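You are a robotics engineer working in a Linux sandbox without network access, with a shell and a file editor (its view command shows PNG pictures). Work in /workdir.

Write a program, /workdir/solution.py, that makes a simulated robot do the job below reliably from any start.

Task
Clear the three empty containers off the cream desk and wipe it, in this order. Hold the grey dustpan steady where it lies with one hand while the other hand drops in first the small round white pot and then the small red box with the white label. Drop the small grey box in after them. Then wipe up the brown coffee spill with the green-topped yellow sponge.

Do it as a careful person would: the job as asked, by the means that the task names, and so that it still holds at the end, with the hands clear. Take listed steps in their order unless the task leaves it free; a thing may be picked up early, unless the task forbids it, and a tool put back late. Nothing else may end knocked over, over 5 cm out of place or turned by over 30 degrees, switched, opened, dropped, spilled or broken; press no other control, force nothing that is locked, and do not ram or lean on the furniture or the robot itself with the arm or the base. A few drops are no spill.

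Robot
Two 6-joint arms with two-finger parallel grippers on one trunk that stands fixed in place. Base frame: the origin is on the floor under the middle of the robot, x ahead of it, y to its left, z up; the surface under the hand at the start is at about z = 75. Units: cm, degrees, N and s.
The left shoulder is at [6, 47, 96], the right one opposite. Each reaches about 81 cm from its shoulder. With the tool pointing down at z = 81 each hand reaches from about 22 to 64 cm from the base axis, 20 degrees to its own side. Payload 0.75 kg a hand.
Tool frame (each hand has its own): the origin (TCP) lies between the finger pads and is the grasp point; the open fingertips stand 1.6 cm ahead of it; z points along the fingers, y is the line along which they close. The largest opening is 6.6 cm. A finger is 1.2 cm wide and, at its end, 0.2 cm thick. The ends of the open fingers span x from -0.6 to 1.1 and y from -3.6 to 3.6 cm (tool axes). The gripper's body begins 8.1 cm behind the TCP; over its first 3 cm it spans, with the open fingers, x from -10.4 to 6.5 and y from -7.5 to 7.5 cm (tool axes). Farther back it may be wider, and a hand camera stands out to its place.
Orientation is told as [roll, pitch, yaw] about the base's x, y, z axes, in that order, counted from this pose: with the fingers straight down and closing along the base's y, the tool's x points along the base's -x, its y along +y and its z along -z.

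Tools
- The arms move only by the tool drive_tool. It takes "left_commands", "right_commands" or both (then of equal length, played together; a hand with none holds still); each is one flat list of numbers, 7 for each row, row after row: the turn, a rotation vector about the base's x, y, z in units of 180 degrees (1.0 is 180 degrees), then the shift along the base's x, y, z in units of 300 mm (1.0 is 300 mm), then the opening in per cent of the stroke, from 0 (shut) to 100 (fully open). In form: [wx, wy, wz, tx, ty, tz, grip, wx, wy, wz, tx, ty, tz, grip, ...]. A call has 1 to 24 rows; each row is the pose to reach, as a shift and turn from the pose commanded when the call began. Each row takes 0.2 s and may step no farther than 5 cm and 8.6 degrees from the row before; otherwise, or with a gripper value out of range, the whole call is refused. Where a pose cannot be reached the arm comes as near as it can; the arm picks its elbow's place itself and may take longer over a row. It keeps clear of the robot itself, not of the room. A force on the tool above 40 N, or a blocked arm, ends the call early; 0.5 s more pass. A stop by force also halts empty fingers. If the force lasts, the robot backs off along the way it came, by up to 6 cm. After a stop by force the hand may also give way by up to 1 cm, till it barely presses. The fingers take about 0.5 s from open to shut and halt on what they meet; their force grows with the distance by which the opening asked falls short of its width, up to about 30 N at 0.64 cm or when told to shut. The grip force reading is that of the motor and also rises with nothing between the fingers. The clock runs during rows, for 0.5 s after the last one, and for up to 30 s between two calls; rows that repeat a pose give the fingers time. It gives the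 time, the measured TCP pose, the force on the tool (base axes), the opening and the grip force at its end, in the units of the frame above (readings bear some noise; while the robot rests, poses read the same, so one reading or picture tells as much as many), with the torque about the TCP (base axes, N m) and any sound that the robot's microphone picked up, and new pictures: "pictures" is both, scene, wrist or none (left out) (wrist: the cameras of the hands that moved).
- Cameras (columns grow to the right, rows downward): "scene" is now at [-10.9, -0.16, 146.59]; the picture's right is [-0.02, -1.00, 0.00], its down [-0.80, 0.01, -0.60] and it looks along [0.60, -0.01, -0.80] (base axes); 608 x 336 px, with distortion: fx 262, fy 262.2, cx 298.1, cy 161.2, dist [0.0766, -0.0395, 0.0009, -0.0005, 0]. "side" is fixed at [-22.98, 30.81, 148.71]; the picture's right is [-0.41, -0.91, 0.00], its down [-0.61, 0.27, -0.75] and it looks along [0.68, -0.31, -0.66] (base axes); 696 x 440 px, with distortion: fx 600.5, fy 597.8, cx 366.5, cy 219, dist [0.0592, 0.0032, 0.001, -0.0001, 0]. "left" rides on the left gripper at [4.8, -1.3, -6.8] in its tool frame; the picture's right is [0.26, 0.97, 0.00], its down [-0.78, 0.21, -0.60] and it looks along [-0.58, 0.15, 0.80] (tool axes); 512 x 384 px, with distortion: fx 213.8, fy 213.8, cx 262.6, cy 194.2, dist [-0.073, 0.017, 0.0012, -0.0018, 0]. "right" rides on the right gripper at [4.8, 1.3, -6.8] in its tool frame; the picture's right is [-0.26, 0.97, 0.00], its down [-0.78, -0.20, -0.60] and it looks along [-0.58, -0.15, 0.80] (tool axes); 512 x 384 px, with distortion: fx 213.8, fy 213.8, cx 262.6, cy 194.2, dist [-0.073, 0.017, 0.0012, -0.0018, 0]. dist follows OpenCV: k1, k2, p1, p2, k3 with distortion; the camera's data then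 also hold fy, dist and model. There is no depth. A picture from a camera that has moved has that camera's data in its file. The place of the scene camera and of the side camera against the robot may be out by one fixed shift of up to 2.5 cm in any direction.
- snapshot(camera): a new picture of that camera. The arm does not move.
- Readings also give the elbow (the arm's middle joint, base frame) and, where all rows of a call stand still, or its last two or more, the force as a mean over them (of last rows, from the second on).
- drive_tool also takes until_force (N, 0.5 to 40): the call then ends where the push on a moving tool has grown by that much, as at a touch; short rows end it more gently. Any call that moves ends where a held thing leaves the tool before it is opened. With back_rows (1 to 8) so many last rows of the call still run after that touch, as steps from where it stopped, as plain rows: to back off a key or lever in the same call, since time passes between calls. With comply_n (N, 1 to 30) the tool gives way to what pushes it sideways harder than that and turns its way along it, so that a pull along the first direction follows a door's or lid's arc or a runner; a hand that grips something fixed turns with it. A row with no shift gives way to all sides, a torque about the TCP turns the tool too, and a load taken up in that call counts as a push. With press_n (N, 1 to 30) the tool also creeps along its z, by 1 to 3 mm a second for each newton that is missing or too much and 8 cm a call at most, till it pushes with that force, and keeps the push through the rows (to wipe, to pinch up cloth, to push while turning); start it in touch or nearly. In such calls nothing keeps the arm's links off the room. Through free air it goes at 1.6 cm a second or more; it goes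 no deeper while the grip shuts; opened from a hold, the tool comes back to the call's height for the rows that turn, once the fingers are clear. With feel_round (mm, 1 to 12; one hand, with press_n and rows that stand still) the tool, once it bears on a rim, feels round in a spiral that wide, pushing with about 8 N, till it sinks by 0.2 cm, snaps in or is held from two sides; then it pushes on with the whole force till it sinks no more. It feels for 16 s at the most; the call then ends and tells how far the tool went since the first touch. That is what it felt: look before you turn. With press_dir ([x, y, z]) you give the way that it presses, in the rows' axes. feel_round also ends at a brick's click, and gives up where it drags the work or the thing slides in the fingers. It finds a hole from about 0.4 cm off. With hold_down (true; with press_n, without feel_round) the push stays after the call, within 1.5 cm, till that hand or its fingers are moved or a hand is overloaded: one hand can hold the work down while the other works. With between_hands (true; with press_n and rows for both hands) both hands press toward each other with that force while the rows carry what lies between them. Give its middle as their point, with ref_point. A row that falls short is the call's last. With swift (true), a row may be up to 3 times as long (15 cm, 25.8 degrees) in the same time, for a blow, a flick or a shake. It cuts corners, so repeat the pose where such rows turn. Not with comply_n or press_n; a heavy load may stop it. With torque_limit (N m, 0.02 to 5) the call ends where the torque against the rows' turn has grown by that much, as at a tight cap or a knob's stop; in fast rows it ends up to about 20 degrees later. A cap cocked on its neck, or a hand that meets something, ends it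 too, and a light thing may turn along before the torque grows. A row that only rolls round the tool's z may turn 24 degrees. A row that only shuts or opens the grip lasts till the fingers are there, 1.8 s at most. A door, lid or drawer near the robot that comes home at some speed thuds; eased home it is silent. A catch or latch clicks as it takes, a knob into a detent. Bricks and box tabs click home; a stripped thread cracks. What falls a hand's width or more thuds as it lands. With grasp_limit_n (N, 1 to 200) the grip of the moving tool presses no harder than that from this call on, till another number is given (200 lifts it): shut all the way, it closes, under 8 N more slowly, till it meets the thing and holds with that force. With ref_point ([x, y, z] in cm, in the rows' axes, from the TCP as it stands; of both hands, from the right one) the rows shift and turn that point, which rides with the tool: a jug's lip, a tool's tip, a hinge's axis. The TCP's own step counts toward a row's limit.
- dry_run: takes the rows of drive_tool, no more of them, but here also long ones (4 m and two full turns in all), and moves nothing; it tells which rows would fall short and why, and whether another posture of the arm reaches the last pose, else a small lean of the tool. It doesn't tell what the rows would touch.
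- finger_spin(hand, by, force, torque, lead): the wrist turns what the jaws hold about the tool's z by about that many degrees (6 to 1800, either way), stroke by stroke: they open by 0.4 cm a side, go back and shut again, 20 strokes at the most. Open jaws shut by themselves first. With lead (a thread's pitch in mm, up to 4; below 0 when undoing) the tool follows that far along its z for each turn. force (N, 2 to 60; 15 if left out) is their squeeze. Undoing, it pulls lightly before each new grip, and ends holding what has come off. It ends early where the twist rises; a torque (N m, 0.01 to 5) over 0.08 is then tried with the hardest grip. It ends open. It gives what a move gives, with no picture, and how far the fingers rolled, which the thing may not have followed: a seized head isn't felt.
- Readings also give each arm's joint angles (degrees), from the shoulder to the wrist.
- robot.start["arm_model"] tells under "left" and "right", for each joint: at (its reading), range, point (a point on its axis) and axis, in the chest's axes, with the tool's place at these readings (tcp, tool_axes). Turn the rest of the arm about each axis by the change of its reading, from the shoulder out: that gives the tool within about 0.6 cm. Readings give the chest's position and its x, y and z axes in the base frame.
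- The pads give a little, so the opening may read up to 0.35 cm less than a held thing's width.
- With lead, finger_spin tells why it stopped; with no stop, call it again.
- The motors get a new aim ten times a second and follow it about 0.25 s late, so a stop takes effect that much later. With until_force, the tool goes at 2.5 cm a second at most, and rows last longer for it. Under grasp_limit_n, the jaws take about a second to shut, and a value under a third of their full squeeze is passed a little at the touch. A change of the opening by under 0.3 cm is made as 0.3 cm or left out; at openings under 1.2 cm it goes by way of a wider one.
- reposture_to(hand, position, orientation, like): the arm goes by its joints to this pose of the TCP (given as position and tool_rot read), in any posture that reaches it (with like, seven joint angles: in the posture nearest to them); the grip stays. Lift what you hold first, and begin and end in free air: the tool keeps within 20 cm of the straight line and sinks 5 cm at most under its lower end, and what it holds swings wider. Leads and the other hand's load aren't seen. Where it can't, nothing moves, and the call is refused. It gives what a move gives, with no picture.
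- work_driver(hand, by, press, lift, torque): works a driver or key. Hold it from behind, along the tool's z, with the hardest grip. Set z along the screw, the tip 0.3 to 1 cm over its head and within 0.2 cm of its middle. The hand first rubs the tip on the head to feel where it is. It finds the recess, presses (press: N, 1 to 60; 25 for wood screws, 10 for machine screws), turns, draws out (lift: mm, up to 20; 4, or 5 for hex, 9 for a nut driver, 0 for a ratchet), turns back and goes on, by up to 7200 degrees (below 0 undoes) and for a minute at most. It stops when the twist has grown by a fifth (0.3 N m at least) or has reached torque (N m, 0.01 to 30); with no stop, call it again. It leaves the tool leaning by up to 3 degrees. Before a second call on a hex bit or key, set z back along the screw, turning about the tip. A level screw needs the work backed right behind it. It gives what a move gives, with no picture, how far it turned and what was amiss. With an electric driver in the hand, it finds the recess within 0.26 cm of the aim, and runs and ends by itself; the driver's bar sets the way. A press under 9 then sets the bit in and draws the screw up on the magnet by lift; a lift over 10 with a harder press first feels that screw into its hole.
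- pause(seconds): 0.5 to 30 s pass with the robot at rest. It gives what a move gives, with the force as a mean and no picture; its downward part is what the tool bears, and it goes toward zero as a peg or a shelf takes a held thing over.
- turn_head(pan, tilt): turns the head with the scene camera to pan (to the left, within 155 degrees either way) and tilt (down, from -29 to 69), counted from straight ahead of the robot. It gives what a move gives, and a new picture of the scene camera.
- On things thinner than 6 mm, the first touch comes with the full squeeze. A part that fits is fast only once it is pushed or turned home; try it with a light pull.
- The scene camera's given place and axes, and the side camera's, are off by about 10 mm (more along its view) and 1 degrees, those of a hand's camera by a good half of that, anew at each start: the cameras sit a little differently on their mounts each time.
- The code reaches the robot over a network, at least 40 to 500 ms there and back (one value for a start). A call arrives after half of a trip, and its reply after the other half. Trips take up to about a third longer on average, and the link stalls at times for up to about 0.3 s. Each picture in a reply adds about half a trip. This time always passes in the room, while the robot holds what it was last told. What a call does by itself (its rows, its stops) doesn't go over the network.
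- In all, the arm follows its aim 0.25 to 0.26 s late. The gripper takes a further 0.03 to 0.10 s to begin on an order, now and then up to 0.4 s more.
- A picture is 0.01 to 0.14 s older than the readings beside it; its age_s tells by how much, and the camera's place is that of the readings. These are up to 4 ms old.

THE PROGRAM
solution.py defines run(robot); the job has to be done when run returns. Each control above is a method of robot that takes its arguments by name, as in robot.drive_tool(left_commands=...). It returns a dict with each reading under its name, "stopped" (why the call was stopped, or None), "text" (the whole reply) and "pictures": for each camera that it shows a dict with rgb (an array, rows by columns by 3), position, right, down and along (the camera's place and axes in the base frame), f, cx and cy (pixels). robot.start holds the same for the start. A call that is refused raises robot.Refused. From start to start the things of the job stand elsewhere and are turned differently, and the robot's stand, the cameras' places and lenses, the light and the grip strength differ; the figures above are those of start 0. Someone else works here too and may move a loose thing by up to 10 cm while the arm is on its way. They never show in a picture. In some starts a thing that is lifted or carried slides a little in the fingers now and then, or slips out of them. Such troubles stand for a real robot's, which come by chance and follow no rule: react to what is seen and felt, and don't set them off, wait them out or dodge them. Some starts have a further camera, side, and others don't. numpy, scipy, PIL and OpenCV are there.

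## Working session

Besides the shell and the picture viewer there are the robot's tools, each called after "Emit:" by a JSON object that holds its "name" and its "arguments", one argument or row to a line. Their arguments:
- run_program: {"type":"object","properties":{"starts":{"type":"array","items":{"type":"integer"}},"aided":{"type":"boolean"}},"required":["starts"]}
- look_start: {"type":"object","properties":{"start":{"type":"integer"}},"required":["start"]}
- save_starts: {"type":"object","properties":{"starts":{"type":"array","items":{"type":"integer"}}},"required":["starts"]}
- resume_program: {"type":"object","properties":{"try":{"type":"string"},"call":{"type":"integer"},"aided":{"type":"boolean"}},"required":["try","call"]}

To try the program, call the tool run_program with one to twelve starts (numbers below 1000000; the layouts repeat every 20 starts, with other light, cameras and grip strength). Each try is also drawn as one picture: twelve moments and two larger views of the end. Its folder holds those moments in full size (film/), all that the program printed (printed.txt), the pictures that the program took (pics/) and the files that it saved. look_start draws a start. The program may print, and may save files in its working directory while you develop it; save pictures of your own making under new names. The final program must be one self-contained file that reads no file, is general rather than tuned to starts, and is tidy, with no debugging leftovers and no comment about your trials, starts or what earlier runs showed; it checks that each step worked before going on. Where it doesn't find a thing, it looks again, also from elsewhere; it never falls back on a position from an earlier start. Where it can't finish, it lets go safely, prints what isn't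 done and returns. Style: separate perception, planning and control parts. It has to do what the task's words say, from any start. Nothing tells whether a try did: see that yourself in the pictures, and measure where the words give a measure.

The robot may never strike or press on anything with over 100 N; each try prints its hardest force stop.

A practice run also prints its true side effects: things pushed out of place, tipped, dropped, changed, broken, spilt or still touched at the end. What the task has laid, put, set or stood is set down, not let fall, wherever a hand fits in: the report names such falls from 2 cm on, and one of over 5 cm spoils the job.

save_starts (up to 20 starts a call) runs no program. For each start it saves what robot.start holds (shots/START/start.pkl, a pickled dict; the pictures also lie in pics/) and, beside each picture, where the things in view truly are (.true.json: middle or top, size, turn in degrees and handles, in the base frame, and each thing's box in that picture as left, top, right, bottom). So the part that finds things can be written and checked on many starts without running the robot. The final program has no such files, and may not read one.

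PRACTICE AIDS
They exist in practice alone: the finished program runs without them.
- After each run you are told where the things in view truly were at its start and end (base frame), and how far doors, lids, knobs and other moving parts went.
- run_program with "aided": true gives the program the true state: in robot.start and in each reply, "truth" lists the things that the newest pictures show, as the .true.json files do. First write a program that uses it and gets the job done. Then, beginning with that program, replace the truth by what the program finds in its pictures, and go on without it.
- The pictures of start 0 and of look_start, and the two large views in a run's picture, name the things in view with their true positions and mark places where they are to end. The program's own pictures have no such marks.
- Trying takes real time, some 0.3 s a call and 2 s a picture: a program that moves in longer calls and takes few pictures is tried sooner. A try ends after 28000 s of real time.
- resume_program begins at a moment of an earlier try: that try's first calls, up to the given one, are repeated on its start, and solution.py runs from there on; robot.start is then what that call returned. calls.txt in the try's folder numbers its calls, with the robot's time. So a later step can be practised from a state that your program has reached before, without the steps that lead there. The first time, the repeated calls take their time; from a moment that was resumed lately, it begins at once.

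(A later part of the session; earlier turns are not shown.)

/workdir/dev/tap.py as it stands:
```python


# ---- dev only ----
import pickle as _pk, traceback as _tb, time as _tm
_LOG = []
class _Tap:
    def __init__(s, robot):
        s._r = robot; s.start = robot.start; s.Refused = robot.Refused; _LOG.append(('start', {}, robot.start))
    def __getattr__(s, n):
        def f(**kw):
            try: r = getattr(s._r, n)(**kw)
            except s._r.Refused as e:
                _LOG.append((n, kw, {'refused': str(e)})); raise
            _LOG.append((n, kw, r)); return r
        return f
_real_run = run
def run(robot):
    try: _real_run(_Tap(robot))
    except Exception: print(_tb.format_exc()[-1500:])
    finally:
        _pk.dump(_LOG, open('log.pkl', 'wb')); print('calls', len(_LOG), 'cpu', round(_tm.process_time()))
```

```bash
cd /workdir && ls && wc -l src/*.py && cat build.sh && cat src/0_head.py src/1_percept.py
```

```text
__pycache__
build.sh
dev
pics
runs
shots
solution.py
src
start0
summ.py
view
  124 src/0_head.py
  509 src/1_percept.py
  128 src/2_calib.py
  155 src/3_world.py
  524 src/4_plan.py
  158 src/5_control.py
  375 src/6_job.py
 1973 total
#!/bin/sh
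cd /workdir
cat src/*.py > solution.py
[ "$1" = final ] || cat dev/tap.py >> solution.py
python -m py_compile solution.py && python -m pyflakes solution.py 2>/dev/null
"""Clear three containers into a dustpan that the other hand holds, then wipe up a spill.

Parts: geometry, perception, planning, control, and the job itself.
Units are cm and degrees, in the robot's base frame unless a name says otherwise.
"""
import copy
import itertools
from dataclasses import dataclass, field, replace

import cv2
import numpy as np
from scipy.ndimage import map_coordinates
from scipy.optimize import least_squares
from scipy.spatial.distance import cdist
from scipy.spatial.transform import Rotation

# ======================================================================================
# Geometry
# ======================================================================================

DESK_Z = 75.0
UP = np.array([0.0, 0.0, 1.0])
FINGERS_DOWN = np.diag([-1.0, 1.0, -1.0])
FULL_OPENING = 6.6
TIP_AHEAD = 1.6                         # fingertips ahead of the TCP


def turn(axis, degrees):
    """Rotation matrix (or a stack of them) about the x, y or z axis."""
    return Rotation.from_euler(axis, degrees, degrees=True).as_matrix()


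def turn_by(vector):
    """Rotation matrix of a rotation vector in radians."""
    return cv2.Rodrigues(np.asarray(vector, float))[0]


def turn_between(start, end):
    """Rotation vector in radians that takes one orientation to another."""
    return Rotation.from_matrix(end @ start.T).as_rotvec()


def rotated(R, vectors):
    return (R @ np.asarray(vectors)[..., None])[..., 0]


def columns(*values):
    """Numbers, or arrays of them, as the parts of vectors."""
    return np.stack(np.broadcast_arrays(*values), axis=-1).astype(float)


def wrap(degrees, period=360.0):
    return (degrees + period / 2) % period - period / 2


def unit(vector):
    return vector / (np.linalg.norm(vector, axis=-1, keepdims=True) + 1e-9)


def heading(vector):
    return np.degrees(np.arctan2(vector[..., 1], vector[..., 0]))


def tool_axes(yaw, tilt=0.0, lean=0.0):
    """Fingers down, tipped towards the heading `yaw` by `tilt` and to its left by `lean`."""
    return turn("ZYX", columns(yaw, -tilt, lean)) @ FINGERS_DOWN


@dataclass(frozen=True)
class Pose:
    """A frame, or a stack of frames: the origin, and the axes as the columns of a matrix."""
    p: np.ndarray
    R: np.ndarray

    @staticmethod
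    def flat(x, y, yaw, z=DESK_Z):
        return Pose(np.array([x, y, z], float), turn_by([0.0, 0.0, np.radians(yaw)]))

    @staticmethod
    def small(vector):
        """A correction: a shift (3 numbers) and a rotation vector (3 numbers)."""
        return Pose(np.asarray(vector[:3], float), turn_by(vector[3:]))

    @staticmethod
    def stack(poses):
        """Poses, or equally long stacks of them, side by side along a new last axis."""
        return Pose(np.stack([pose.p for pose in poses], axis=-2), np.stack([pose.R for pose in poses], axis=-3))

    def __getitem__(self, index):
        return Pose(self.p[index], self.R[index])

    def __len__(self):
        return len(self.p)

    def __matmul__(self, other):
        return Pose(self.p + rotated(self.R, other.p), self.R @ other.R)

    def inverse(self):
        back = np.swapaxes(self.R, -1, -2)
        return Pose(-rotated(back, self.p), back)

    def outward(self, points):
        """Points of this frame in the base frame; a stack gives all of them for each frame."""
        origin = self.p if self.p.ndim == 1 else self.p[..., None, :]
        return np.asarray(points) @ np.swapaxes(self.R, -1, -2) + origin

    def inward(self, points):
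        """Points of the base frame in this frame."""
        return (np.asarray(points) - self.p) @ self.R

    def shifted(self, shift):
        return Pose(self.p + shift, self.R)

    def towards(self, other, share):
        """The pose that lies this share of the way to another."""
        return Pose(self.p + share * (other.p - self.p), turn_by(share * turn_between(self.R, other.R)) @ self.R)

    def angle_to(self, other):
        return np.degrees(np.linalg.norm(turn_between(self.R, other.R)))

    @property
    def yaw(self):
        return heading(self.R[..., 0])

# ======================================================================================
# Perception
# ======================================================================================

def ramp(value, low, high):
    """0 at `low`, 1 at `high`, and level beyond them."""
    return np.clip((value - low) / (high - low), 0.0, 1.0)


def sample(image, pixels):
    return map_coordinates(image, [pixels[..., 1], pixels[..., 0]], order=1, mode="nearest")


class View:
    """A picture, its camera, and its colours measured against the cream desk top."""

    def __init__(self, picture, source="scene", tool=None):
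        self.source, self.tool = source, tool
        axes = np.array([picture["right"], picture["down"], picture["along"]], float).T
        self.told = Pose(np.array(picture["position"], float), Rotation.from_matrix(axes).as_matrix())
        self.camera = self.told
        self.focal = np.array([picture["f"], picture.get("fy", picture["f"])])
        self.centre = np.array([picture["cx"], picture["cy"]])
        self.lens = np.array(picture.get("dist", np.zeros(5)), float)
        rgb = cv2.GaussianBlur(picture["rgb"].astype(np.float32), (0, 0), 0.7)
        self.size = np.array(rgb.shape[1::-1])
        desk = self._desk_colour(rgb)
        self.relative = rgb / desk
        logs = np.log((rgb + 6) / (desk + 6))
        self.light = logs[..., :2].mean(axis=2)
        self.redness = logs[..., 0] - logs[..., 1]
        self.blueness = logs[..., 2] - logs[..., 1]
        self.hidden = np.zeros(self.light.shape, np.float32)

    @staticmethod
    def _desk_colour(rgb):
        pixels = rgb[::3, ::3].reshape(-1, 3)
        red, green, blue = np.log(pixels + 4).T
        bright = pixels[:, 1] > 0.65 * np.percentile(pixels[:, 1], 97)
        cream = bright & (red - green > -0.02) & (blue - green < -0.3)
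        return np.median(pixels[cream if cream.sum() > 50 else bright], axis=0)

    def project(self, points, camera=None):
        local = (camera or self.camera).inward(points)
        depth = np.maximum(local[..., 2], 0.5)
        x, y = local[..., 0] / depth, local[..., 1] / depth
        k1, k2, p1, p2, k3 = self.lens
        r2 = np.minimum(x * x + y * y, 2.2)
        radial = 1 + r2 * (k1 + r2 * (k2 + r2 * k3))
        bent = np.stack([x * radial + 2 * p1 * x * y + p2 * (r2 + 2 * x * x),
                         y * radial + 2 * p2 * x * y + p1 * (r2 + 2 * y * y)], axis=-1)
        return bent * self.focal + self.centre

    def on_plane(self, pixels, z):
        """Where the rays through these pixels meet the level plane at height z."""
        ideal = (np.asarray(pixels, float).reshape(-1, 1, 2) - self.centre) / self.focal
        flat = cv2.undistortPoints(ideal, np.eye(3), self.lens)[:, 0]
        rays = np.c_[flat, np.ones(len(flat))] @ self.camera.R.T
        return self.camera.p + rays * ((z - self.camera.p[2]) / np.minimum(rays[:, 2:], -0.05))

    def scale_at(self, point):
        """Pixels per cm at a point."""
        return self.focal[0] / max(self.camera.inward(point)[2], 3.0)

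    def shows(self, pixels, border=2):
        inside = ((pixels >= border) & (pixels < self.size - 1 - border)).all(axis=-1)
        return inside & (sample(self.hidden, pixels) < 0.3)

    def hide_pixels(self, pixels, margin=1):
        """Leave the convex hull of these pixels out of all later searches."""
        hull = cv2.convexHull(np.clip(pixels, -2000, 2000).round().astype(np.int32))
        cv2.fillConvexPoly(self.hidden, hull, 1.0)
        cv2.polylines(self.hidden, [hull], True, 1.0, max(1, 2 * int(margin)))

    def hide(self, points, margin=1):
        if self.camera.inward(points)[:, 2].max() > 3:
            self.hide_pixels(self.project(points), margin)

    def show_only(self, points):
        """Leave out all but the convex hull of these points."""
        before, self.hidden = self.hidden, np.zeros_like(self.hidden)
        self.hide(points, 0)
        self.hidden = np.maximum(before, 1 - self.hidden)

    def hide_spheres(self, centres, radii):
        ahead = self.camera.inward(centres)[:, 2] > radii + 1
        for centre, radius in zip(centres[ahead], radii[ahead]):
            self.hide(centre + radius * np.vstack([np.eye(3), -np.eye(3), 0.6 * block(2, 2, 1, -1)]))

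    def copy(self):
        """The same view, with a mask of its own."""
        twin = copy.copy(self)
        twin.hidden = self.hidden.copy()
        return twin


class TopView:
    """A view redrawn as seen from above on a level plane; rows run along x, columns along y."""

    def __init__(self, view, low, high, z, cell):
        self.low, self.cell = np.asarray(low, float), cell
        xs, ys = np.meshgrid(*(np.arange(a, b, cell) for a, b in zip(low, high)), indexing="ij")
        self.points = np.stack([xs, ys, np.full_like(xs, z)], axis=-1)
        self.pixels = view.project(self.points).astype(np.float32)
        self.seen = view.shows(self.pixels) & (view.camera.inward(self.points)[..., 2] > 2)

    def of(self, image):
        return cv2.remap(np.asarray(image, np.float32), self.pixels, None, cv2.INTER_LINEAR) * self.seen

    def blur(self, image, cm):
        return cv2.GaussianBlur(np.asarray(image, np.float32), (0, 0), cm / self.cell)

    def peaks(self, image, count, least):
        tops = (image >= cv2.dilate(image, np.ones((7, 7), np.uint8))) & (image > least)
        return np.argwhere(tops)[np.argsort(-image[tops])[:count]]


# ---- What the things look like ---------------------------------------------------------

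def like_desk(light, red, blue):
    return ramp(light, -0.95, -0.7) * ramp(abs(red - 0.02), 0.24, 0.16) * ramp(abs(blue), 0.35, 0.2)


def like_red(light, red, blue):
    return ramp(red, 0.2, 0.55) * ramp(blue, -0.45, -0.2)


def like_green(light, red, blue):
    return ramp(red, -0.15, -0.35) * ramp(light, -0.6, -0.9)


def like_grey(light, red, blue):
    return (ramp(blue, 0.03, 0.13) * ramp(light, -0.3, -0.5) * ramp(light, -1.6, -1.3)
            * ramp(abs(red), 0.3, 0.2))


def like_white(light, red, blue):
    return ramp(blue, 0.03, 0.13) * ramp(light, -0.8, -0.55) * ramp(abs(red), 0.28, 0.18)


def like_coffee(light, red, blue):
    return ramp(blue, -0.2, -0.5) * ramp(red, 0.1, 0.3)


def block(length, width, top, bottom=0.0, rounding=0.0):
    """Corners of an upright block, its vertical edges rounded if asked."""
    corners = []
    for quarter, (sx, sy) in enumerate([(1, 1), (-1, 1), (-1, -1), (1, -1)]):
        for angle in np.radians(90 * quarter + (np.linspace(0, 90, 4) if rounding else np.zeros(1))):
            x = sx * (length / 2 - rounding) + rounding * np.cos(angle)
            y = sy * (width / 2 - rounding) + rounding * np.sin(angle)
            corners += [[x, y, bottom], [x, y, top]]
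    return np.array(corners)


def rings(*profile):
    """Points on circles round the z axis, each given as (radius, height)."""
    angles = np.linspace(0, 2 * np.pi, 20, endpoint=False)
    return np.vstack([np.c_[r * np.cos(angles), r * np.sin(angles), np.full(20, z)] for r, z in profile])


def both_sides(*points):
    return np.array([[x, side * y, z] for x, y, z in points for side in (1, -1)], float)


@dataclass(frozen=True, eq=False)
class Shape:
    """One way a thing can rest on a level surface, in a frame with its origin on that surface."""
    size: tuple                         # length, width, height
    parts: tuple                        # convex pieces whose outline is fitted
    likeness: object                    # colour measures -> 0..1
    contrast: tuple                     # weights of red, green, blue that fall across the outline
    period: float = 180.0               # turn after which it looks the same; 0 if round
    colour_fill: float = 0.8            # share of the outline's inside that has that colour

    @property
    def body(self):
        """Convex pieces that hold the whole thing."""
        length, width, height = self.size
        if len(self.parts) > 1:
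            return self.parts
        return (block(*self.size) if self.period else rings((width / 2, 0), (width / 2, height)),)


def box_shapes(size, likeness, contrast, fill):
    """A box lying flat, then standing on each of its edges."""
    a, b, c = size
    return tuple(Shape(s, (block(*s),), likeness, contrast, colour_fill=fill)
                 for s in ((a, b, c), (a, c, b), (b, c, a)))


POT_OUTLINE = rings((1.6, 0.1), (1.66, 0.4), (1.66, 3.65), (1.33, 5.0))
POT_LID = rings((1.5, 3.9), (1.33, 5.0))
GREY_LABEL = block(1.6, 2.6, 2.0, 2.0)
POT_ON_SIDE = (POT_OUTLINE - [0, 0, 2.5])[:, ::-1] + [0, 0, 1.7]
BOTTLE_OUTLINE = rings((3.75, 0.3), (3.75, 10.5), (1.6, 17.5))
WHITE_EDGE, GREY_EDGE = (-0.4, -0.4, 1.0), (-0.5, -0.5, 0.6)

PAN_BACK, PAN_LIP, PAN_FLOOR_END, PAN_HALF_WIDTH = -4.3, 17.15, 12.9, 12.25
PAN_WALL_HEIGHT, PAN_WALL_KINK, PAN_FLOOR = 4.7, 1.0, 0.3
PAN_BODY = both_sides((PAN_BACK, PAN_HALF_WIDTH, 0), (PAN_BACK, PAN_HALF_WIDTH, PAN_WALL_HEIGHT),
                      (PAN_WALL_KINK, PAN_HALF_WIDTH, PAN_WALL_HEIGHT), (PAN_LIP, PAN_HALF_WIDTH, 0.1))
PAN_HANDLE = both_sides((-4.3, 1.1, 4.0), (-4.3, 0.6, 4.9), (-4.3, 0.6, 3.1), (-16.3, 1.05, 5.45),
                        (-16.3, 0.6, 6.3), (-16.3, 0.6, 4.6), (-17.15, 0.4, 5.5))


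def handle_height(x):
    """Height of the middle of the dustpan's handle at this place along it."""
    return 4.0 - 0.12 * (x - PAN_BACK)


POT, RED_BOX, GREY_BOX = "white pot", "red box", "grey box"
SPONGE, PAN, BOTTLE = "sponge", "dustpan", "spray bottle"
CONTAINERS = (POT, RED_BOX, GREY_BOX)
SHAPES = {
    POT: (Shape((3.4, 3.4, 5.0), (POT_OUTLINE,), like_white, WHITE_EDGE, 0.0, 0.6),
          Shape((5.0, 3.4, 3.4), (POT_ON_SIDE,), like_white, WHITE_EDGE, 360.0, 0.6)),
    RED_BOX: box_shapes((7.0, 3.5, 1.8), like_red, (1.0, -1.0, -0.2), 0.5),
    GREY_BOX: box_shapes((5.0, 4.0, 2.0), like_grey, GREY_EDGE, 0.7),
    SPONGE: (Shape((9.4, 6.4, 3.2), (block(9.4, 6.4, 3.2, 2.5, 0.8),), like_green, (-1.0, 0.3, 0.0)),),
    BOTTLE: (Shape((7.5, 7.5, 11.0), (BOTTLE_OUTLINE,), like_white, WHITE_EDGE, 0.0, 0.6),),
    PAN: (Shape((34.3, 24.5, 6.4), (PAN_BODY, PAN_HANDLE), like_grey, GREY_EDGE, 360.0),),
}


@dataclass
class Sighting:
    """A thing found in one view, with the edge points that place it."""
    name: str
    shape: Shape
    pose: Pose
    view: View
    score: float = 0.0
    coverage: float = 0.0
    edges: tuple = field(default=(), repr=False)    # model points, normals, pixels, weights

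    @property
    def middle(self):
        return self.pose.p + UP * self.shape.size[2] / 2

    def turned_like(self, other):
        """Of the poses that look alike, the one whose turn is nearest to another's."""
        twist = wrap(self.pose.yaw - other.yaw, self.shape.period) if self.shape.period else 0.0
        return Pose.flat(*self.pose.p[:2], other.yaw + twist, self.pose.p[2])

    def hide_in(self, view, margin=1):
        for part in self.shape.body:
            view.hide(self.pose.outward(part), margin)


# ---- Fitting outlines ------------------------------------------------------------------

def outline(view, shape, pose, count=90):
    """Points along a shape's outline in a view: in the shape's frame, as pixels, and their normals."""
    flat = [view.project(pose.outward(part)).astype(np.float32) for part in shape.parts]
    hulls = [cv2.convexHull(f, returnPoints=False)[:, 0] for f in flat]
    step = sum(cv2.arcLength(f[h], True) for f, h in zip(flat, hulls)) / count
    points, normals = [], []
    for index, (part, pixels, hull) in enumerate(zip(shape.parts, flat, hulls)):
        sides = pixels[np.roll(hull, -1)] - pixels[hull]
        lengths = np.linalg.norm(sides, axis=1) + 1e-6
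        ends = np.cumsum(lengths)
        along = np.arange(step / 2, ends[-1], max(step, 1e-3))
        side = np.searchsorted(ends, along).clip(max=len(hull) - 1)
        share = (1 - (ends[side] - along) / lengths[side])[:, None]
        spots = part[hull][side] * (1 - share) + part[np.roll(hull, -1)][side] * share
        keep = np.ones(len(spots), bool)
        for other in range(len(flat)):
            if other != index:
                border = flat[other][hulls[other]]
                keep &= [cv2.pointPolygonTest(border, tuple(p), True) < -1
                         for p in view.project(pose.outward(spots))]
        points.append(spots[keep])
        normals.append((sides[side][:, ::-1] * [1, -1] / lengths[side, None])[keep])
    points = np.vstack(points)
    return points, view.project(pose.outward(points)), np.vstack(normals)


def edge_offsets(image, pixels, normals, reach):
    """For each pixel: how far along its normal the image falls most steeply, and how steeply."""
    offsets = np.linspace(-reach - 1, reach + 1, int(4 * reach) + 5)
    profile = sample(image, pixels[:, None] + offsets[:, None] * normals[:, None])
    fall = -np.gradient(profile, offsets, axis=1)
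    best = (fall * np.exp(-0.5 * (offsets / reach) ** 2))[:, 1:-1].argmax(axis=1) + 1
    rows = np.arange(len(pixels))
    before, peak, after = (fall[rows, best + k] for k in (-1, 0, 1))
    nudge = np.clip(0.5 * (before - after) / np.minimum(before - 2 * peak + after, -1e-6), -1, 1)
    return offsets[best] + nudge * (offsets[1] - offsets[0]), np.maximum(peak, 0.0)


def moved(pose, change):
    """A resting pose after a shift (3 numbers) and a turn about the vertical (radians)."""
    return Pose(pose.p + change[:3], turn_by([0.0, 0.0, change[3]]) @ pose.R)


def fit_outline(view, shape, pose, reaches, height_doubt=0.01):
    """Pull a shape's outline onto the picture's edges, searching less far (cm) in each round."""
    image = view.relative @ np.array(shape.contrast, np.float32)
    level, edges = pose.p[2], ()
    for reach_cm in reaches:
        scale = view.scale_at(pose.p)
        reach = max(reach_cm * scale, 1.5)
        points, pixels, normals = outline(view, shape, pose)
        offsets, steepness = edge_offsets(image, pixels, normals, reach)
        found = pixels + offsets[:, None] * normals
        usable = view.shows(pixels) & view.shows(found + 2 * normals) & view.shows(found - 2 * normals)
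        if usable.sum() < 12:
            return pose, ()
        weights = usable * ramp(steepness / (np.percentile(steepness[usable], 70) + 1e-6), 0.1, 0.6)
        slopes = np.stack([((view.project(moved(pose, 0.01 * e).outward(points)) - pixels) * normals).sum(1)
                           for e in np.eye(4)], axis=1) / 0.01
        prior = np.diag([0.1, 0.1, (4 / height_doubt) ** 2, 1.0 if shape.period else 1e9])
        change = np.zeros(4)
        for _ in range(4):
            trust = weights / (1 + ((offsets - slopes @ change) / max(0.4 * reach, 0.8)) ** 2)
            normal = slopes.T @ (slopes * trust[:, None]) + prior
            change = np.linalg.solve(normal, slopes.T @ (trust * offsets) + prior[2] * (level - pose.p[2]))
        pose = moved(pose, np.clip(change, [-2, -2, -1, -0.3], [2, 2, 1, 0.3]))
        edges = (points, normals, found, trust)
    return pose, edges


def judge(view, shape, pose):
    """How well the colours bear a pose out (0..1), and the share of its outline that is in view."""
    _, pixels, normals = outline(view, shape, pose)
    gap = max(0.25 * view.scale_at(pose.p), 2.0)
    visible = view.shows(pixels + gap * normals) & view.shows(pixels - gap * normals)
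    if visible.sum() < 12:
        return 0.0, 0.0
    pixels, normals = pixels[visible], normals[visible]
    middle = view.project(pose.outward(shape.parts[0].mean(axis=0)))

    def measures(spots):
        return [sample(image, spots) for image in (view.light, view.redness, view.blueness)]

    around = measures(pixels + (gap + 2) * 1.5 * normals)
    desk = like_desk(*around) > 0.5
    tint = np.median(around[2][desk]) if desk.sum() > 8 else 0.0

    def likeness(spots):
        light, red, blue = measures(spots)
        return shape.likeness(light, red, blue - tint)

    inner = np.vstack([middle + share * (pixels - middle) for share in (0.3, 0.55, 0.8)])
    shown = view.shows(inner)
    fill = min(1.0, likeness(inner)[shown].sum() / max(shown.sum(), 10) / shape.colour_fill)
    rim = np.clip(likeness(pixels - gap * normals) - likeness(pixels + gap * normals), 0, 1).mean()
    return float(np.sqrt(fill * rim)), float(visible.mean())


def sight(view, name, shape, pose, reaches, height_doubt=0.01):
    pose, edges = fit_outline(view, shape, pose, reaches, height_doubt)
    score, coverage = judge(view, shape, pose) if edges else (0.0, 0.0)
    return Sighting(name, shape, pose, view, score, coverage, edges)


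def likeness_from_above(view, top, likeness):
    """A colour's map from above, with the desk's own slow change of tint taken out."""
    light, red, blue = (top.of(image) for image in (view.light, view.redness, view.blueness))
    desk = like_desk(light, red, blue) * top.seen
    tint = top.blur(blue * desk, 4.0) / (top.blur(desk, 4.0) + 0.02)
    return likeness(light, red, blue - tint) * top.seen


def footprint_guesses(view, shape, low, high, level, count=5):
    """Poses where the shape's colour, seen from above, best fills its footprint and no more."""
    length, width, height = shape.size
    top = TopView(view, np.subtract(low, 7), np.add(high, 7), level + 0.75 * height, 0.3)
    colour = likeness_from_above(view, top, shape.likeness).astype(np.float32)
    grid = np.stack(np.meshgrid(*[np.arange(-22, 23) * top.cell] * 2, indexing="ij"), axis=-1)
    yaws = np.arange(0, 180, 15) if shape.period else np.zeros(1)
    matches = []
    for yaw in yaws:
        x, y = np.moveaxis(grid @ turn("z", yaw)[:2, :2], -1, 0)
        beyond = np.maximum(abs(x) - length / 2, abs(y) - width / 2) if shape.period else np.hypot(x, y) - width / 2
        inside, around = beyond < 0, (beyond > 0.3) & (beyond < 1.5)
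        kernel = inside / inside.sum() / shape.colour_fill - 0.9 * around / around.sum()
        matches.append(cv2.filter2D(colour, -1, kernel.astype(np.float32)))
    spots = top.points[..., :2]
    best = np.max(matches, axis=0) * ((spots > np.subtract(low, 1)) & (spots < np.add(high, 1))).all(axis=-1)
    for row, column in top.peaks(best, count, 0.15):
        yaw = yaws[np.argmax([m[row, column] for m in matches])]
        for extra in (0, 90, 180, 270)[:max(1, int(shape.period) // 90)]:
            yield Pose.flat(*top.points[row, column, :2], yaw + extra, level)


def find_small(view, name, shapes, low, high, level=DESK_Z, height_doubt=0.01):
    """The best sighting of a small thing within a rectangle of the desk, or None."""
    best = None
    for shape in shapes:
        handicap = 1.0 if shape is shapes[0] else 0.93
        for guess in footprint_guesses(view, shape, low, high, level):
            pose, _ = fit_outline(view, shape, guess, (1.0, 0.8, 0.6))
            found = sight(view, name, shape, pose, (0.5, 0.4, 0.25, 0.15), height_doubt)
            found.score *= handicap * ramp(found.coverage, 0.2, 0.6)
            within = (found.pose.p[:2] > low).all() and (found.pose.p[:2] < high).all()
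            if within and (best is None or found.score > best.score):
                best = found
    return best if best and best.score > 0.45 else None


def find_in_pan(view, name, pan, low, high):
    """A container on the dustpan's grey floor, or None. The pot shows by its lid, the grey box by its label."""
    view = view.copy()
    view.show_only(pan.outward(PAN_BODY))
    spots = columns(*np.meshgrid(np.arange(0, PAN_FLOOR_END), np.arange(-10, 11)), PAN_FLOOR).reshape(-1, 3)
    pixels = view.project(pan.outward(spots))
    if view.shows(pixels).sum() < 30:
        return None
    floor = np.median(sample(view.light, pixels[view.shows(pixels)]))

    def like_bright(light, red, blue):
        return ramp(light - floor, 0.25, 0.55) * ramp(abs(red), 0.3, 0.2)

    def bright(shape, **changes):
        return replace(shape, likeness=like_bright, contrast=(1.0, 1.0, 1.0), colour_fill=0.6, **changes)

    shapes = SHAPES[name]
    if name == POT:
        marks = (bright(shapes[0], parts=(POT_LID,)), bright(shapes[1]))
    elif name == GREY_BOX:
        marks = (bright(shapes[0], parts=(GREY_LABEL,), size=np.ptp(GREY_LABEL, axis=0) + [0, 0, 2.4]),)
    else:
        marks = shapes
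    found = find_small(view, name, marks, low, high, pan.p[2] + PAN_FLOOR)
    return found and replace(found, shape=shapes[marks.index(found.shape)])


def find_pan(view, low, high, height_doubt=0.01):
    """The dustpan: a grey floor with a dark lip on one side and a handle on the other."""
    cell, half = 0.6, 40
    top = TopView(view, np.subtract(low, half * cell), np.add(high, half * cell), DESK_Z + 2, cell)
    light, red, blue = (top.of(image) for image in (view.light, view.redness, view.blueness))
    maps = [m * top.seen for m in (like_grey(light, red, blue) * ramp(light, -1.35, -1.1),
                                   ramp(light, -1.0, -1.3), like_desk(light, red, blue))]
    grid = np.stack(np.meshgrid(*[np.arange(-half, half + 1) * cell] * 2, indexing="ij"), axis=-1)
    guesses = []
    for yaw in range(0, 360, 8):
        x, y = np.moveaxis(grid @ turn("z", yaw)[:2, :2], -1, 0)
        wide = abs(y) < PAN_HALF_WIDTH
        floor = wide & (x > PAN_BACK) & (x < PAN_FLOOR_END)
        lip = wide & (x > PAN_FLOOR_END) & (x < PAN_LIP)
        handle = (abs(y) < 1.5) & (x < PAN_BACK) & (x > -PAN_LIP)
        rim = (abs(y) < PAN_HALF_WIDTH + 4) & (x > PAN_BACK - 4) & (x < PAN_LIP + 4) & ~(floor | lip | handle)
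        kernels = (floor / floor.sum() + 0.2 * handle / handle.sum() - 0.5 * rim / rim.sum(),
                   0.5 * lip / lip.sum(), 0.5 * rim / rim.sum() - floor / floor.sum())
        match = sum(cv2.matchTemplate(m.astype(np.float32), k.astype(np.float32), cv2.TM_CCORR)
                    for m, k in zip(maps, kernels))
        row, column = np.unravel_index(match.argmax(), match.shape)
        guesses.append((match.max(), *top.points[row + half, column + half, :2], yaw))
    _, x, y, yaw = max(guesses)
    return follow_pan(view, Pose.flat(x, y, yaw), height_doubt)


def follow_pan(view, guess, height_doubt=0.01):
    """The dustpan, if it lies within a few cm of a guess."""
    found = sight(view, PAN, SHAPES[PAN][0], guess, (2.5, 2.0, 1.2, 0.8, 0.5, 0.3), height_doubt)
    return found if found.score > 0.45 and found.coverage > 0.25 else None


def find_bottle(view, low, high):
    """The tall white bottle: where its upright silhouette holds the most white and has least round it."""
    spots = TopView(view, low, high, DESK_Z, 0.5).points.reshape(-1, 1, 3)
    across = unit(np.cross(UP, spots.mean(axis=(0, 1)) - view.camera.p))
    profile = ((3.75, 1.0), (3.75, 4.0), (3.75, 7.0), (3.75, 10.0), (2.8, 13.5), (1.7, 17.0))
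    inside = [share * r * across + z * UP for r, z in profile for share in (-0.75, -0.25, 0.25, 0.75)]
    around = [sign * (r + 1.3) * across + z * UP for r, z in profile for sign in (-1, 1)]
    front = turn("z", np.arange(35, 146, 10)) @ across
    inside += list(3.75 * front + 1.2 * UP)
    around += list(4.7 * front)
    white = ramp(view.blueness, 0.05, 0.15) * ramp(view.light, -1.1, -0.8) * (1 - view.hidden)
    match = (sample(white, view.project(spots + inside)).mean(axis=1)
             - sample(white, view.project(spots + around)).mean(axis=1))
    if match.max() < 0.25:
        return None
    return sight(view, BOTTLE, SHAPES[BOTTLE][0], Pose.flat(*spots[match.argmax(), 0, :2], 0), (0.8, 0.5, 0.3))


def find_desk_corner(view):
    """The desk's near left corner: a green table joins it on the left, the floor lies before it."""
    top = TopView(view, (8, -30), (72, 60), DESK_Z, 0.25)
    light, red, blue = (top.of(image) for image in (view.light, view.redness, view.blueness))
    cream = like_desk(light, red, blue) * top.seen
    green = ramp(red, -0.1, -0.2) * ramp(light, -1.1, -0.8) * top.seen
    cream = cream * (1 - green)
    step = np.repeat([1.0, -1.0], 8)
    column = np.correlate((cream - green).sum(axis=0), step, "same")[8:-8].argmax() + 8
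    if green[:, column:column + 16].mean() < 0.1:
        return None
    row = np.correlate(cream[:, max(column - 80, 0):column].mean(axis=1), -step, "same")[8:-8].argmax() + 8
    return top.points[row, column, :2] - top.cell / 2


def coffee_from_above(view, low, high):
    top = TopView(view, low, high, DESK_Z, 0.25)
    return top, top.of(like_coffee(view.light, view.redness, view.blueness))


def find_spill(view, low, high, least_area=5.0):
    """Points of the largest coffee-coloured patch within a rectangle of the desk, or None."""
    top, coffee = coffee_from_above(view, low, high)
    patches = cv2.morphologyEx((coffee > 0.4).astype(np.uint8), cv2.MORPH_OPEN, np.ones((5, 5), np.uint8))
    count, labels = cv2.connectedComponents(patches)
    if count < 2:
        return None
    points = top.points[labels == np.bincount(labels.ravel())[1:].argmax() + 1]
    return points if len(points) * top.cell ** 2 > least_area else None
```

```bash
cd /workdir && cat src/2_calib.py src/3_world.py
```

```text
# ---- Where the cameras and the hands truly are -----------------------------------------

FINGERTIP = np.array([[0.76, 3.34, TIP_AHEAD], [-0.26, 3.32, TIP_AHEAD]])
FINGER_EDGES = np.array([[0.19, 0.48, -1.0], [-0.33, 0.08, -1.0]])


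def finger_outlines(opening):
    """For each finger, four points of the tool frame: up one edge, across the tip, down the other."""
    tip = FINGERTIP + [0, (opening - FULL_OPENING) / 2, 0]
    chain = np.array([tip[0] + 1.5 * FINGER_EDGES[0], tip[0], tip[1], tip[1] + 1.5 * FINGER_EDGES[1]])
    return chain, chain * [1, -1, 1]


def hide_fingers(view, mount, opening):
    for chain in finger_outlines(opening):
        pixels = view.project(chain, mount)
        edges = np.array([unit(pixels[0] - pixels[1]), unit(pixels[3] - pixels[2])])
        view.hide_pixels(np.vstack([pixels, pixels[[0, 3]] + 700 * edges]), 4)


def fit_mount(views):
    """A hand camera's place in the tool frame, from the open fingertips' outline in its pictures."""
    view = views[0]
    told = view.tool.inverse() @ view.told
    brightest = np.max([v.relative.mean(axis=2) for v in views], axis=0)
    points, normals = [], []
    for chain in finger_outlines(FULL_OPENING):
        pixels = view.project(chain, told)
        for k in range(3):
            across = unit((pixels[k + 1] - pixels[k])[::-1] * [1, -1])
            points.append(chain[k] + np.linspace(0.15, 0.85, 12)[:, None] * (chain[k + 1] - chain[k]))
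            normals += [across * np.sign(across @ (pixels[k] - pixels.mean(axis=0)))] * 12
    points, normals = np.vstack(points), np.array(normals)
    sideways, forward = np.arange(-1.7, 1.71, 0.085), np.arange(-1.5, 1.51, 0.3)
    shifts = np.array(list(itertools.product(sideways, sideways, forward))) @ told.R.T
    pixels, logs = view.project(points - shifts[:, None], told), np.log(brightest + 0.03)
    contrast = (sample(logs, pixels + 3 * normals) - sample(logs, pixels - 3 * normals)).clip(-1, 1)
    shift = shifts[contrast.mean(axis=1).argmax()]
    for reach in (4, 3, 2):
        pixels = view.project(points - shift, told)
        offsets, steepness = edge_offsets(-brightest, pixels, normals, reach)
        found = pixels + offsets[:, None] * normals
        weights = ramp(steepness / np.percentile(steepness, 70), 0.1, 0.6)
        shift = least_squares(lambda s: weights * ((view.project(points - s, told) - found) * normals).sum(1),
                              shift, loss="cauchy").x
    return told.shifted(shift)


class Calibration:
    """The errors of the told camera places and tool poses, found by making all views agree.

    A hand's error has a part that turns with the tool and a part that turns with the arm.
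    """

    SCENE_DOUBT = np.r_[1.7, 1.7, 1.7, np.radians([1.0, 1.0, 1.0])]
    HAND_DOUBT = np.r_[0.3, 0.3, 0.4, np.radians([1.5, 1.5, 2.5]), 0.6, 0.6, 0.4, np.radians([2.0, 2.0, 1.0])]
    VIEW_DOUBT = np.r_[0.1, 0.1, 0.1, np.radians([0.3, 0.3, 0.3])]

    def __init__(self, shoulders):
        self.shoulders = shoulders
        self.doubts = {"scene": self.SCENE_DOUBT, "left": self.HAND_DOUBT, "right": self.HAND_DOUBT}
        self.errors = {source: 0 * doubt for source, doubt in self.doubts.items()}
        self.mounts = {}

    def true_tool(self, side, read, error=None):
        error = self.errors[side] if error is None else error
        arm = turn("z", heading(read.p - self.shoulders[side]))
        return Pose(read.p + read.R @ error[:3] + arm @ error[6:9],
                    Rotation.from_rotvec(read.R @ error[3:6] + arm @ error[9:]).as_matrix() @ read.R)

    def as_read(self, side, tool):
        """What the motors read when the tool truly has this pose."""
        return self.true_tool(side, tool, -self.errors[side])

    def camera(self, view, error=None):
        error = self.errors[view.source] if error is None else error
        if view.source == "scene":
            return Pose(view.told.p + error[:3], view.told.R @ turn_by(error[3:]))
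        mount = self.mounts.get(view.source, view.tool.inverse() @ view.told)
        return self.true_tool(view.source, view.tool, error) @ mount

    def adjust(self, sightings):
        """Fit all errors to the sightings, leaving out those that disagree; returns the things' poses."""
        sightings = list(sightings)
        while True:
            poses, misfits = self._solve(sightings)
            if max(misfits) < 0.35:
                return poses
            del sightings[int(np.argmax(misfits))]

    def _solve(self, sightings):
        starts = {s.name: s.pose for s in reversed(sightings)}
        views = {id(s.view.told): s.view for s in sightings}
        doubts = {**self.doubts, **{key: self.VIEW_DOUBT for key in views},
                  **{name: np.array([20.0, 20.0, 1.0]) for name in starts}}
        ends = np.cumsum([len(d) for d in doubts.values()])

        def unpack(x):
            values = {key: part * doubts[key] for key, part in zip(doubts, np.split(x, ends))}
            cameras = {key: self.camera(view, values[view.source]) @ Pose.small(values[key])
                       for key, view in views.items()}
            poses = {name: Pose.flat(*start.p[:2] + values[name][:2], start.yaw + np.degrees(values[name][2]))
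                     for name, start in starts.items()}
            return values, cameras, poses

        def gaps(sighting, cameras, poses):
            points, normals, found, _ = sighting.edges
            pose, period = poses[sighting.name], sighting.shape.period
            twist = wrap(pose.yaw - sighting.pose.yaw, period) if period else 0.0
            pose = Pose.flat(*pose.p[:2], sighting.pose.yaw + twist)
            pixels = sighting.view.project(pose.outward(points), cameras[id(sighting.view.told)])
            return ((pixels - found) * normals).sum(axis=1)

        def residuals(x):
            _, cameras, poses = unpack(x)
            rows = [x]
            for s in sightings:
                blur = np.hypot(0.5, 0.06 * s.view.scale_at(s.pose.p))
                gap = gaps(s, cameras, poses) / blur
                rows.append(gap / (1 + (gap / 2) ** 2) ** 0.25 * np.sqrt(s.edges[3] * 12 / len(gap)))
            return np.concatenate(rows)

        values, cameras, poses = unpack(least_squares(residuals, np.zeros(ends[-1]), max_nfev=25, ftol=1e-4).x)
        self.errors = {source: values[source] for source in self.errors}
        misfits = [np.average(abs(gaps(s, cameras, poses)), weights=s.edges[3] + 1e-6)
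                   / s.view.scale_at(s.pose.p) for s in sightings]
        return poses, misfits


# ---- What is where ---------------------------------------------------------------------

class World:
    """The things as last seen, the spill, and the desk's corner that places the furniture."""

    SEARCH_ORDER = (PAN, BOTTLE, RED_BOX, SPONGE, GREY_BOX, POT)

    def __init__(self):
        self.things = {}
        self.unseen = set(self.SEARCH_ORDER)    # never found yet, or gone from the known place
        self.tumbled = set()                    # may rest on another side than at first
        self.cleared = set()                    # lying in the dustpan
        self.corner = None
        self.spill = None                       # its points as first seen
        self.stain = None                       # what is left of it

    def area(self, near=(-1.5, -48), far=(43, 1)):
        """A rectangle measured from the desk's corner; by default, the desk's free part."""
        return self.corner + near, self.corner + far

    def place(self, sighting):
        last = self.things.get(sighting.name, sighting)
        self.things[sighting.name] = replace(sighting, pose=sighting.turned_like(last.pose))
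        self.unseen.discard(sighting.name)
        for name in self.cleared if sighting.name == PAN else ():
            self.things[name].pose = sighting.pose @ last.pose.inverse() @ self.things[name].pose

    def is_in_pan(self, thing):
        x, y, _ = self.things[PAN].pose.inward(thing.pose.p)
        return PAN_BACK < x < PAN_FLOOR_END - 1.5 and abs(y) < PAN_HALF_WIDTH

    def masked(self, view, *spared):
        """The view with all known things hidden but these."""
        view = view.copy()
        for name, thing in self.things.items():
            if name not in spared and name not in self.unseen:
                thing.hide_in(view)
        return view

    def search(self, view, name, around=None, reach=0.0):
        """Look for a thing all over the desk, or within `reach` of a point."""
        doubt = 0.01 if view.source == "scene" else 0.7
        if around is not None:
            low, high = around[:2] - reach, around[:2] + reach
        elif name == PAN:
            low, high = self.area((-5, -70), (40, -15))
        else:
            low, high = self.area((4, 0), (28, 20)) if name == BOTTLE else self.area()
        if name == PAN:
            found = find_pan(view, low, high, doubt)
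            return found if found and found.coverage > 0.5 else None
        if name == BOTTLE:
            return find_bottle(view, low, high)
        shapes = SHAPES[name] if name in self.tumbled else SHAPES[name][:1]
        return find_small(view, name, shapes, low, high, DESK_Z, doubt)

    def search_pan(self, view, name):
        """Look for a container on the dustpan's floor, first where it came down."""
        pan, view = self.things[PAN].pose, self.masked(view, name, PAN)
        for middle, reach in ((self.things[name].pose.p[:2], 4), (pan.outward([4.0, 0.0, 0.0])[:2], 15)):
            found = find_in_pan(view, name, pan, middle - reach, middle + reach)
            if found and self.is_in_pan(found):
                return found
        return None

    def lose(self, name, point):
        """Note that a thing has left the fingers over a point, to come to rest anyhow."""
        if name != PAN:
            self.things[name] = replace(self.things[name], pose=Pose.flat(*point[:2], 0.0))
            self.tumbled.add(name)
        self.unseen.add(name)

    def find_unseen(self, view):
        """Search a view for whatever is missing."""
        for name in sorted(self.unseen, key=self.SEARCH_ORDER.index):
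            found = name in CONTAINERS and name in self.tumbled and self.search_pan(view, name)
            if found:
                self.cleared.add(name)
            masked = self.masked(view, name)
            if not found and name in self.things and name != BOTTLE:
                found = self.search(masked, name, self.things[name].pose.p, 13)
            found = found or self.search(masked, name)
            if found:
                self.place(found)
        if self.spill is None:
            self.spill = self.stain = find_spill(self.masked(view), *self.area((1, -45), (43, -1)))

    def update(self, view):
        self.notice_moves(view)
        self.find_unseen(view)

    def update_spill(self, view):
        """Note what is left of the spill; false if the view doesn't show its place."""
        self.update(view)
        if self.spill is None:
            return False
        view = self.masked(view)
        if view.shows(view.project(self.spill)).mean() < 0.9:
            return False
        middle = self.spill.mean(axis=0)[:2]
        self.stain = find_spill(view, middle - 9, middle + 9, least_area=0.5)
        return True

    def close_up(self, view, name, expected):
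        """A thing's pose, free in height, in a view from close by; None if it isn't where it is expected."""
        thing, view = self.things[name], self.masked(view, name)
        if name == PAN:
            found = follow_pan(view, expected, 0.5)
        else:
            found = find_small(view, name, (thing.shape,), expected.p[:2] - 3, expected.p[:2] + 3, expected.p[2], 0.7)
        if found is None:
            return None
        pose = found.turned_like(expected)
        moved = np.linalg.norm((pose.p - thing.pose.p)[:2]) > 2.5 or pose.angle_to(thing.pose) > 12
        return None if moved else pose

    def notice_moves(self, view, *names):
        """Follow up each thing, or each of these, whose known place shows empty in a view."""
        doubt = 0.01 if view.source == "scene" else 0.5
        for name in names or self.SEARCH_ORDER:
            if name in self.unseen or name in self.cleared or name == BOTTLE:
                continue
            thing = self.things[name]
            if view.camera.inward(thing.middle)[2] < 6:
                continue
            masked = self.masked(view, name, *(self.cleared if name == PAN else ()))
            again = sight(masked, name, thing.shape, thing.pose, (0.9, 0.6, 0.4, 0.2), doubt)
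            if again.coverage < (0.35 if name == PAN and view.source == "scene" else 0.6):
                continue
            if again.score < 0.35 or np.linalg.norm((again.pose.p - thing.pose.p)[:2]) > 1.5:
                self.unseen.add(name)
                found = self.search(masked, name, thing.pose.p, 13)
                if found:
                    self.place(found)

    def sightings_near_known_places(self, view, reach):
        """All things that a view shows close to where they are known to be, for calibration."""
        view, sightings = view.copy(), []
        for name in self.SEARCH_ORDER:
            if name in self.unseen or name == BOTTLE:
                continue
            thing = self.things[name]
            if not view.shows(view.project(thing.middle[None]), -40).any():
                continue
            low, high = thing.pose.p[:2] - reach, thing.pose.p[:2] + reach
            doubt = 0.01 if view.source == "scene" else 0.3 * reach
            found = (find_pan(view, low, high, doubt) if name == PAN
                     else find_small(view, name, (thing.shape,), low, high, DESK_Z, doubt))
            if found and (not thing.shape.period
                          or abs(wrap(found.pose.yaw - thing.pose.yaw, thing.shape.period)) < 25):
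                found.hide_in(view)
                sightings.append(found)
        return sightings
```

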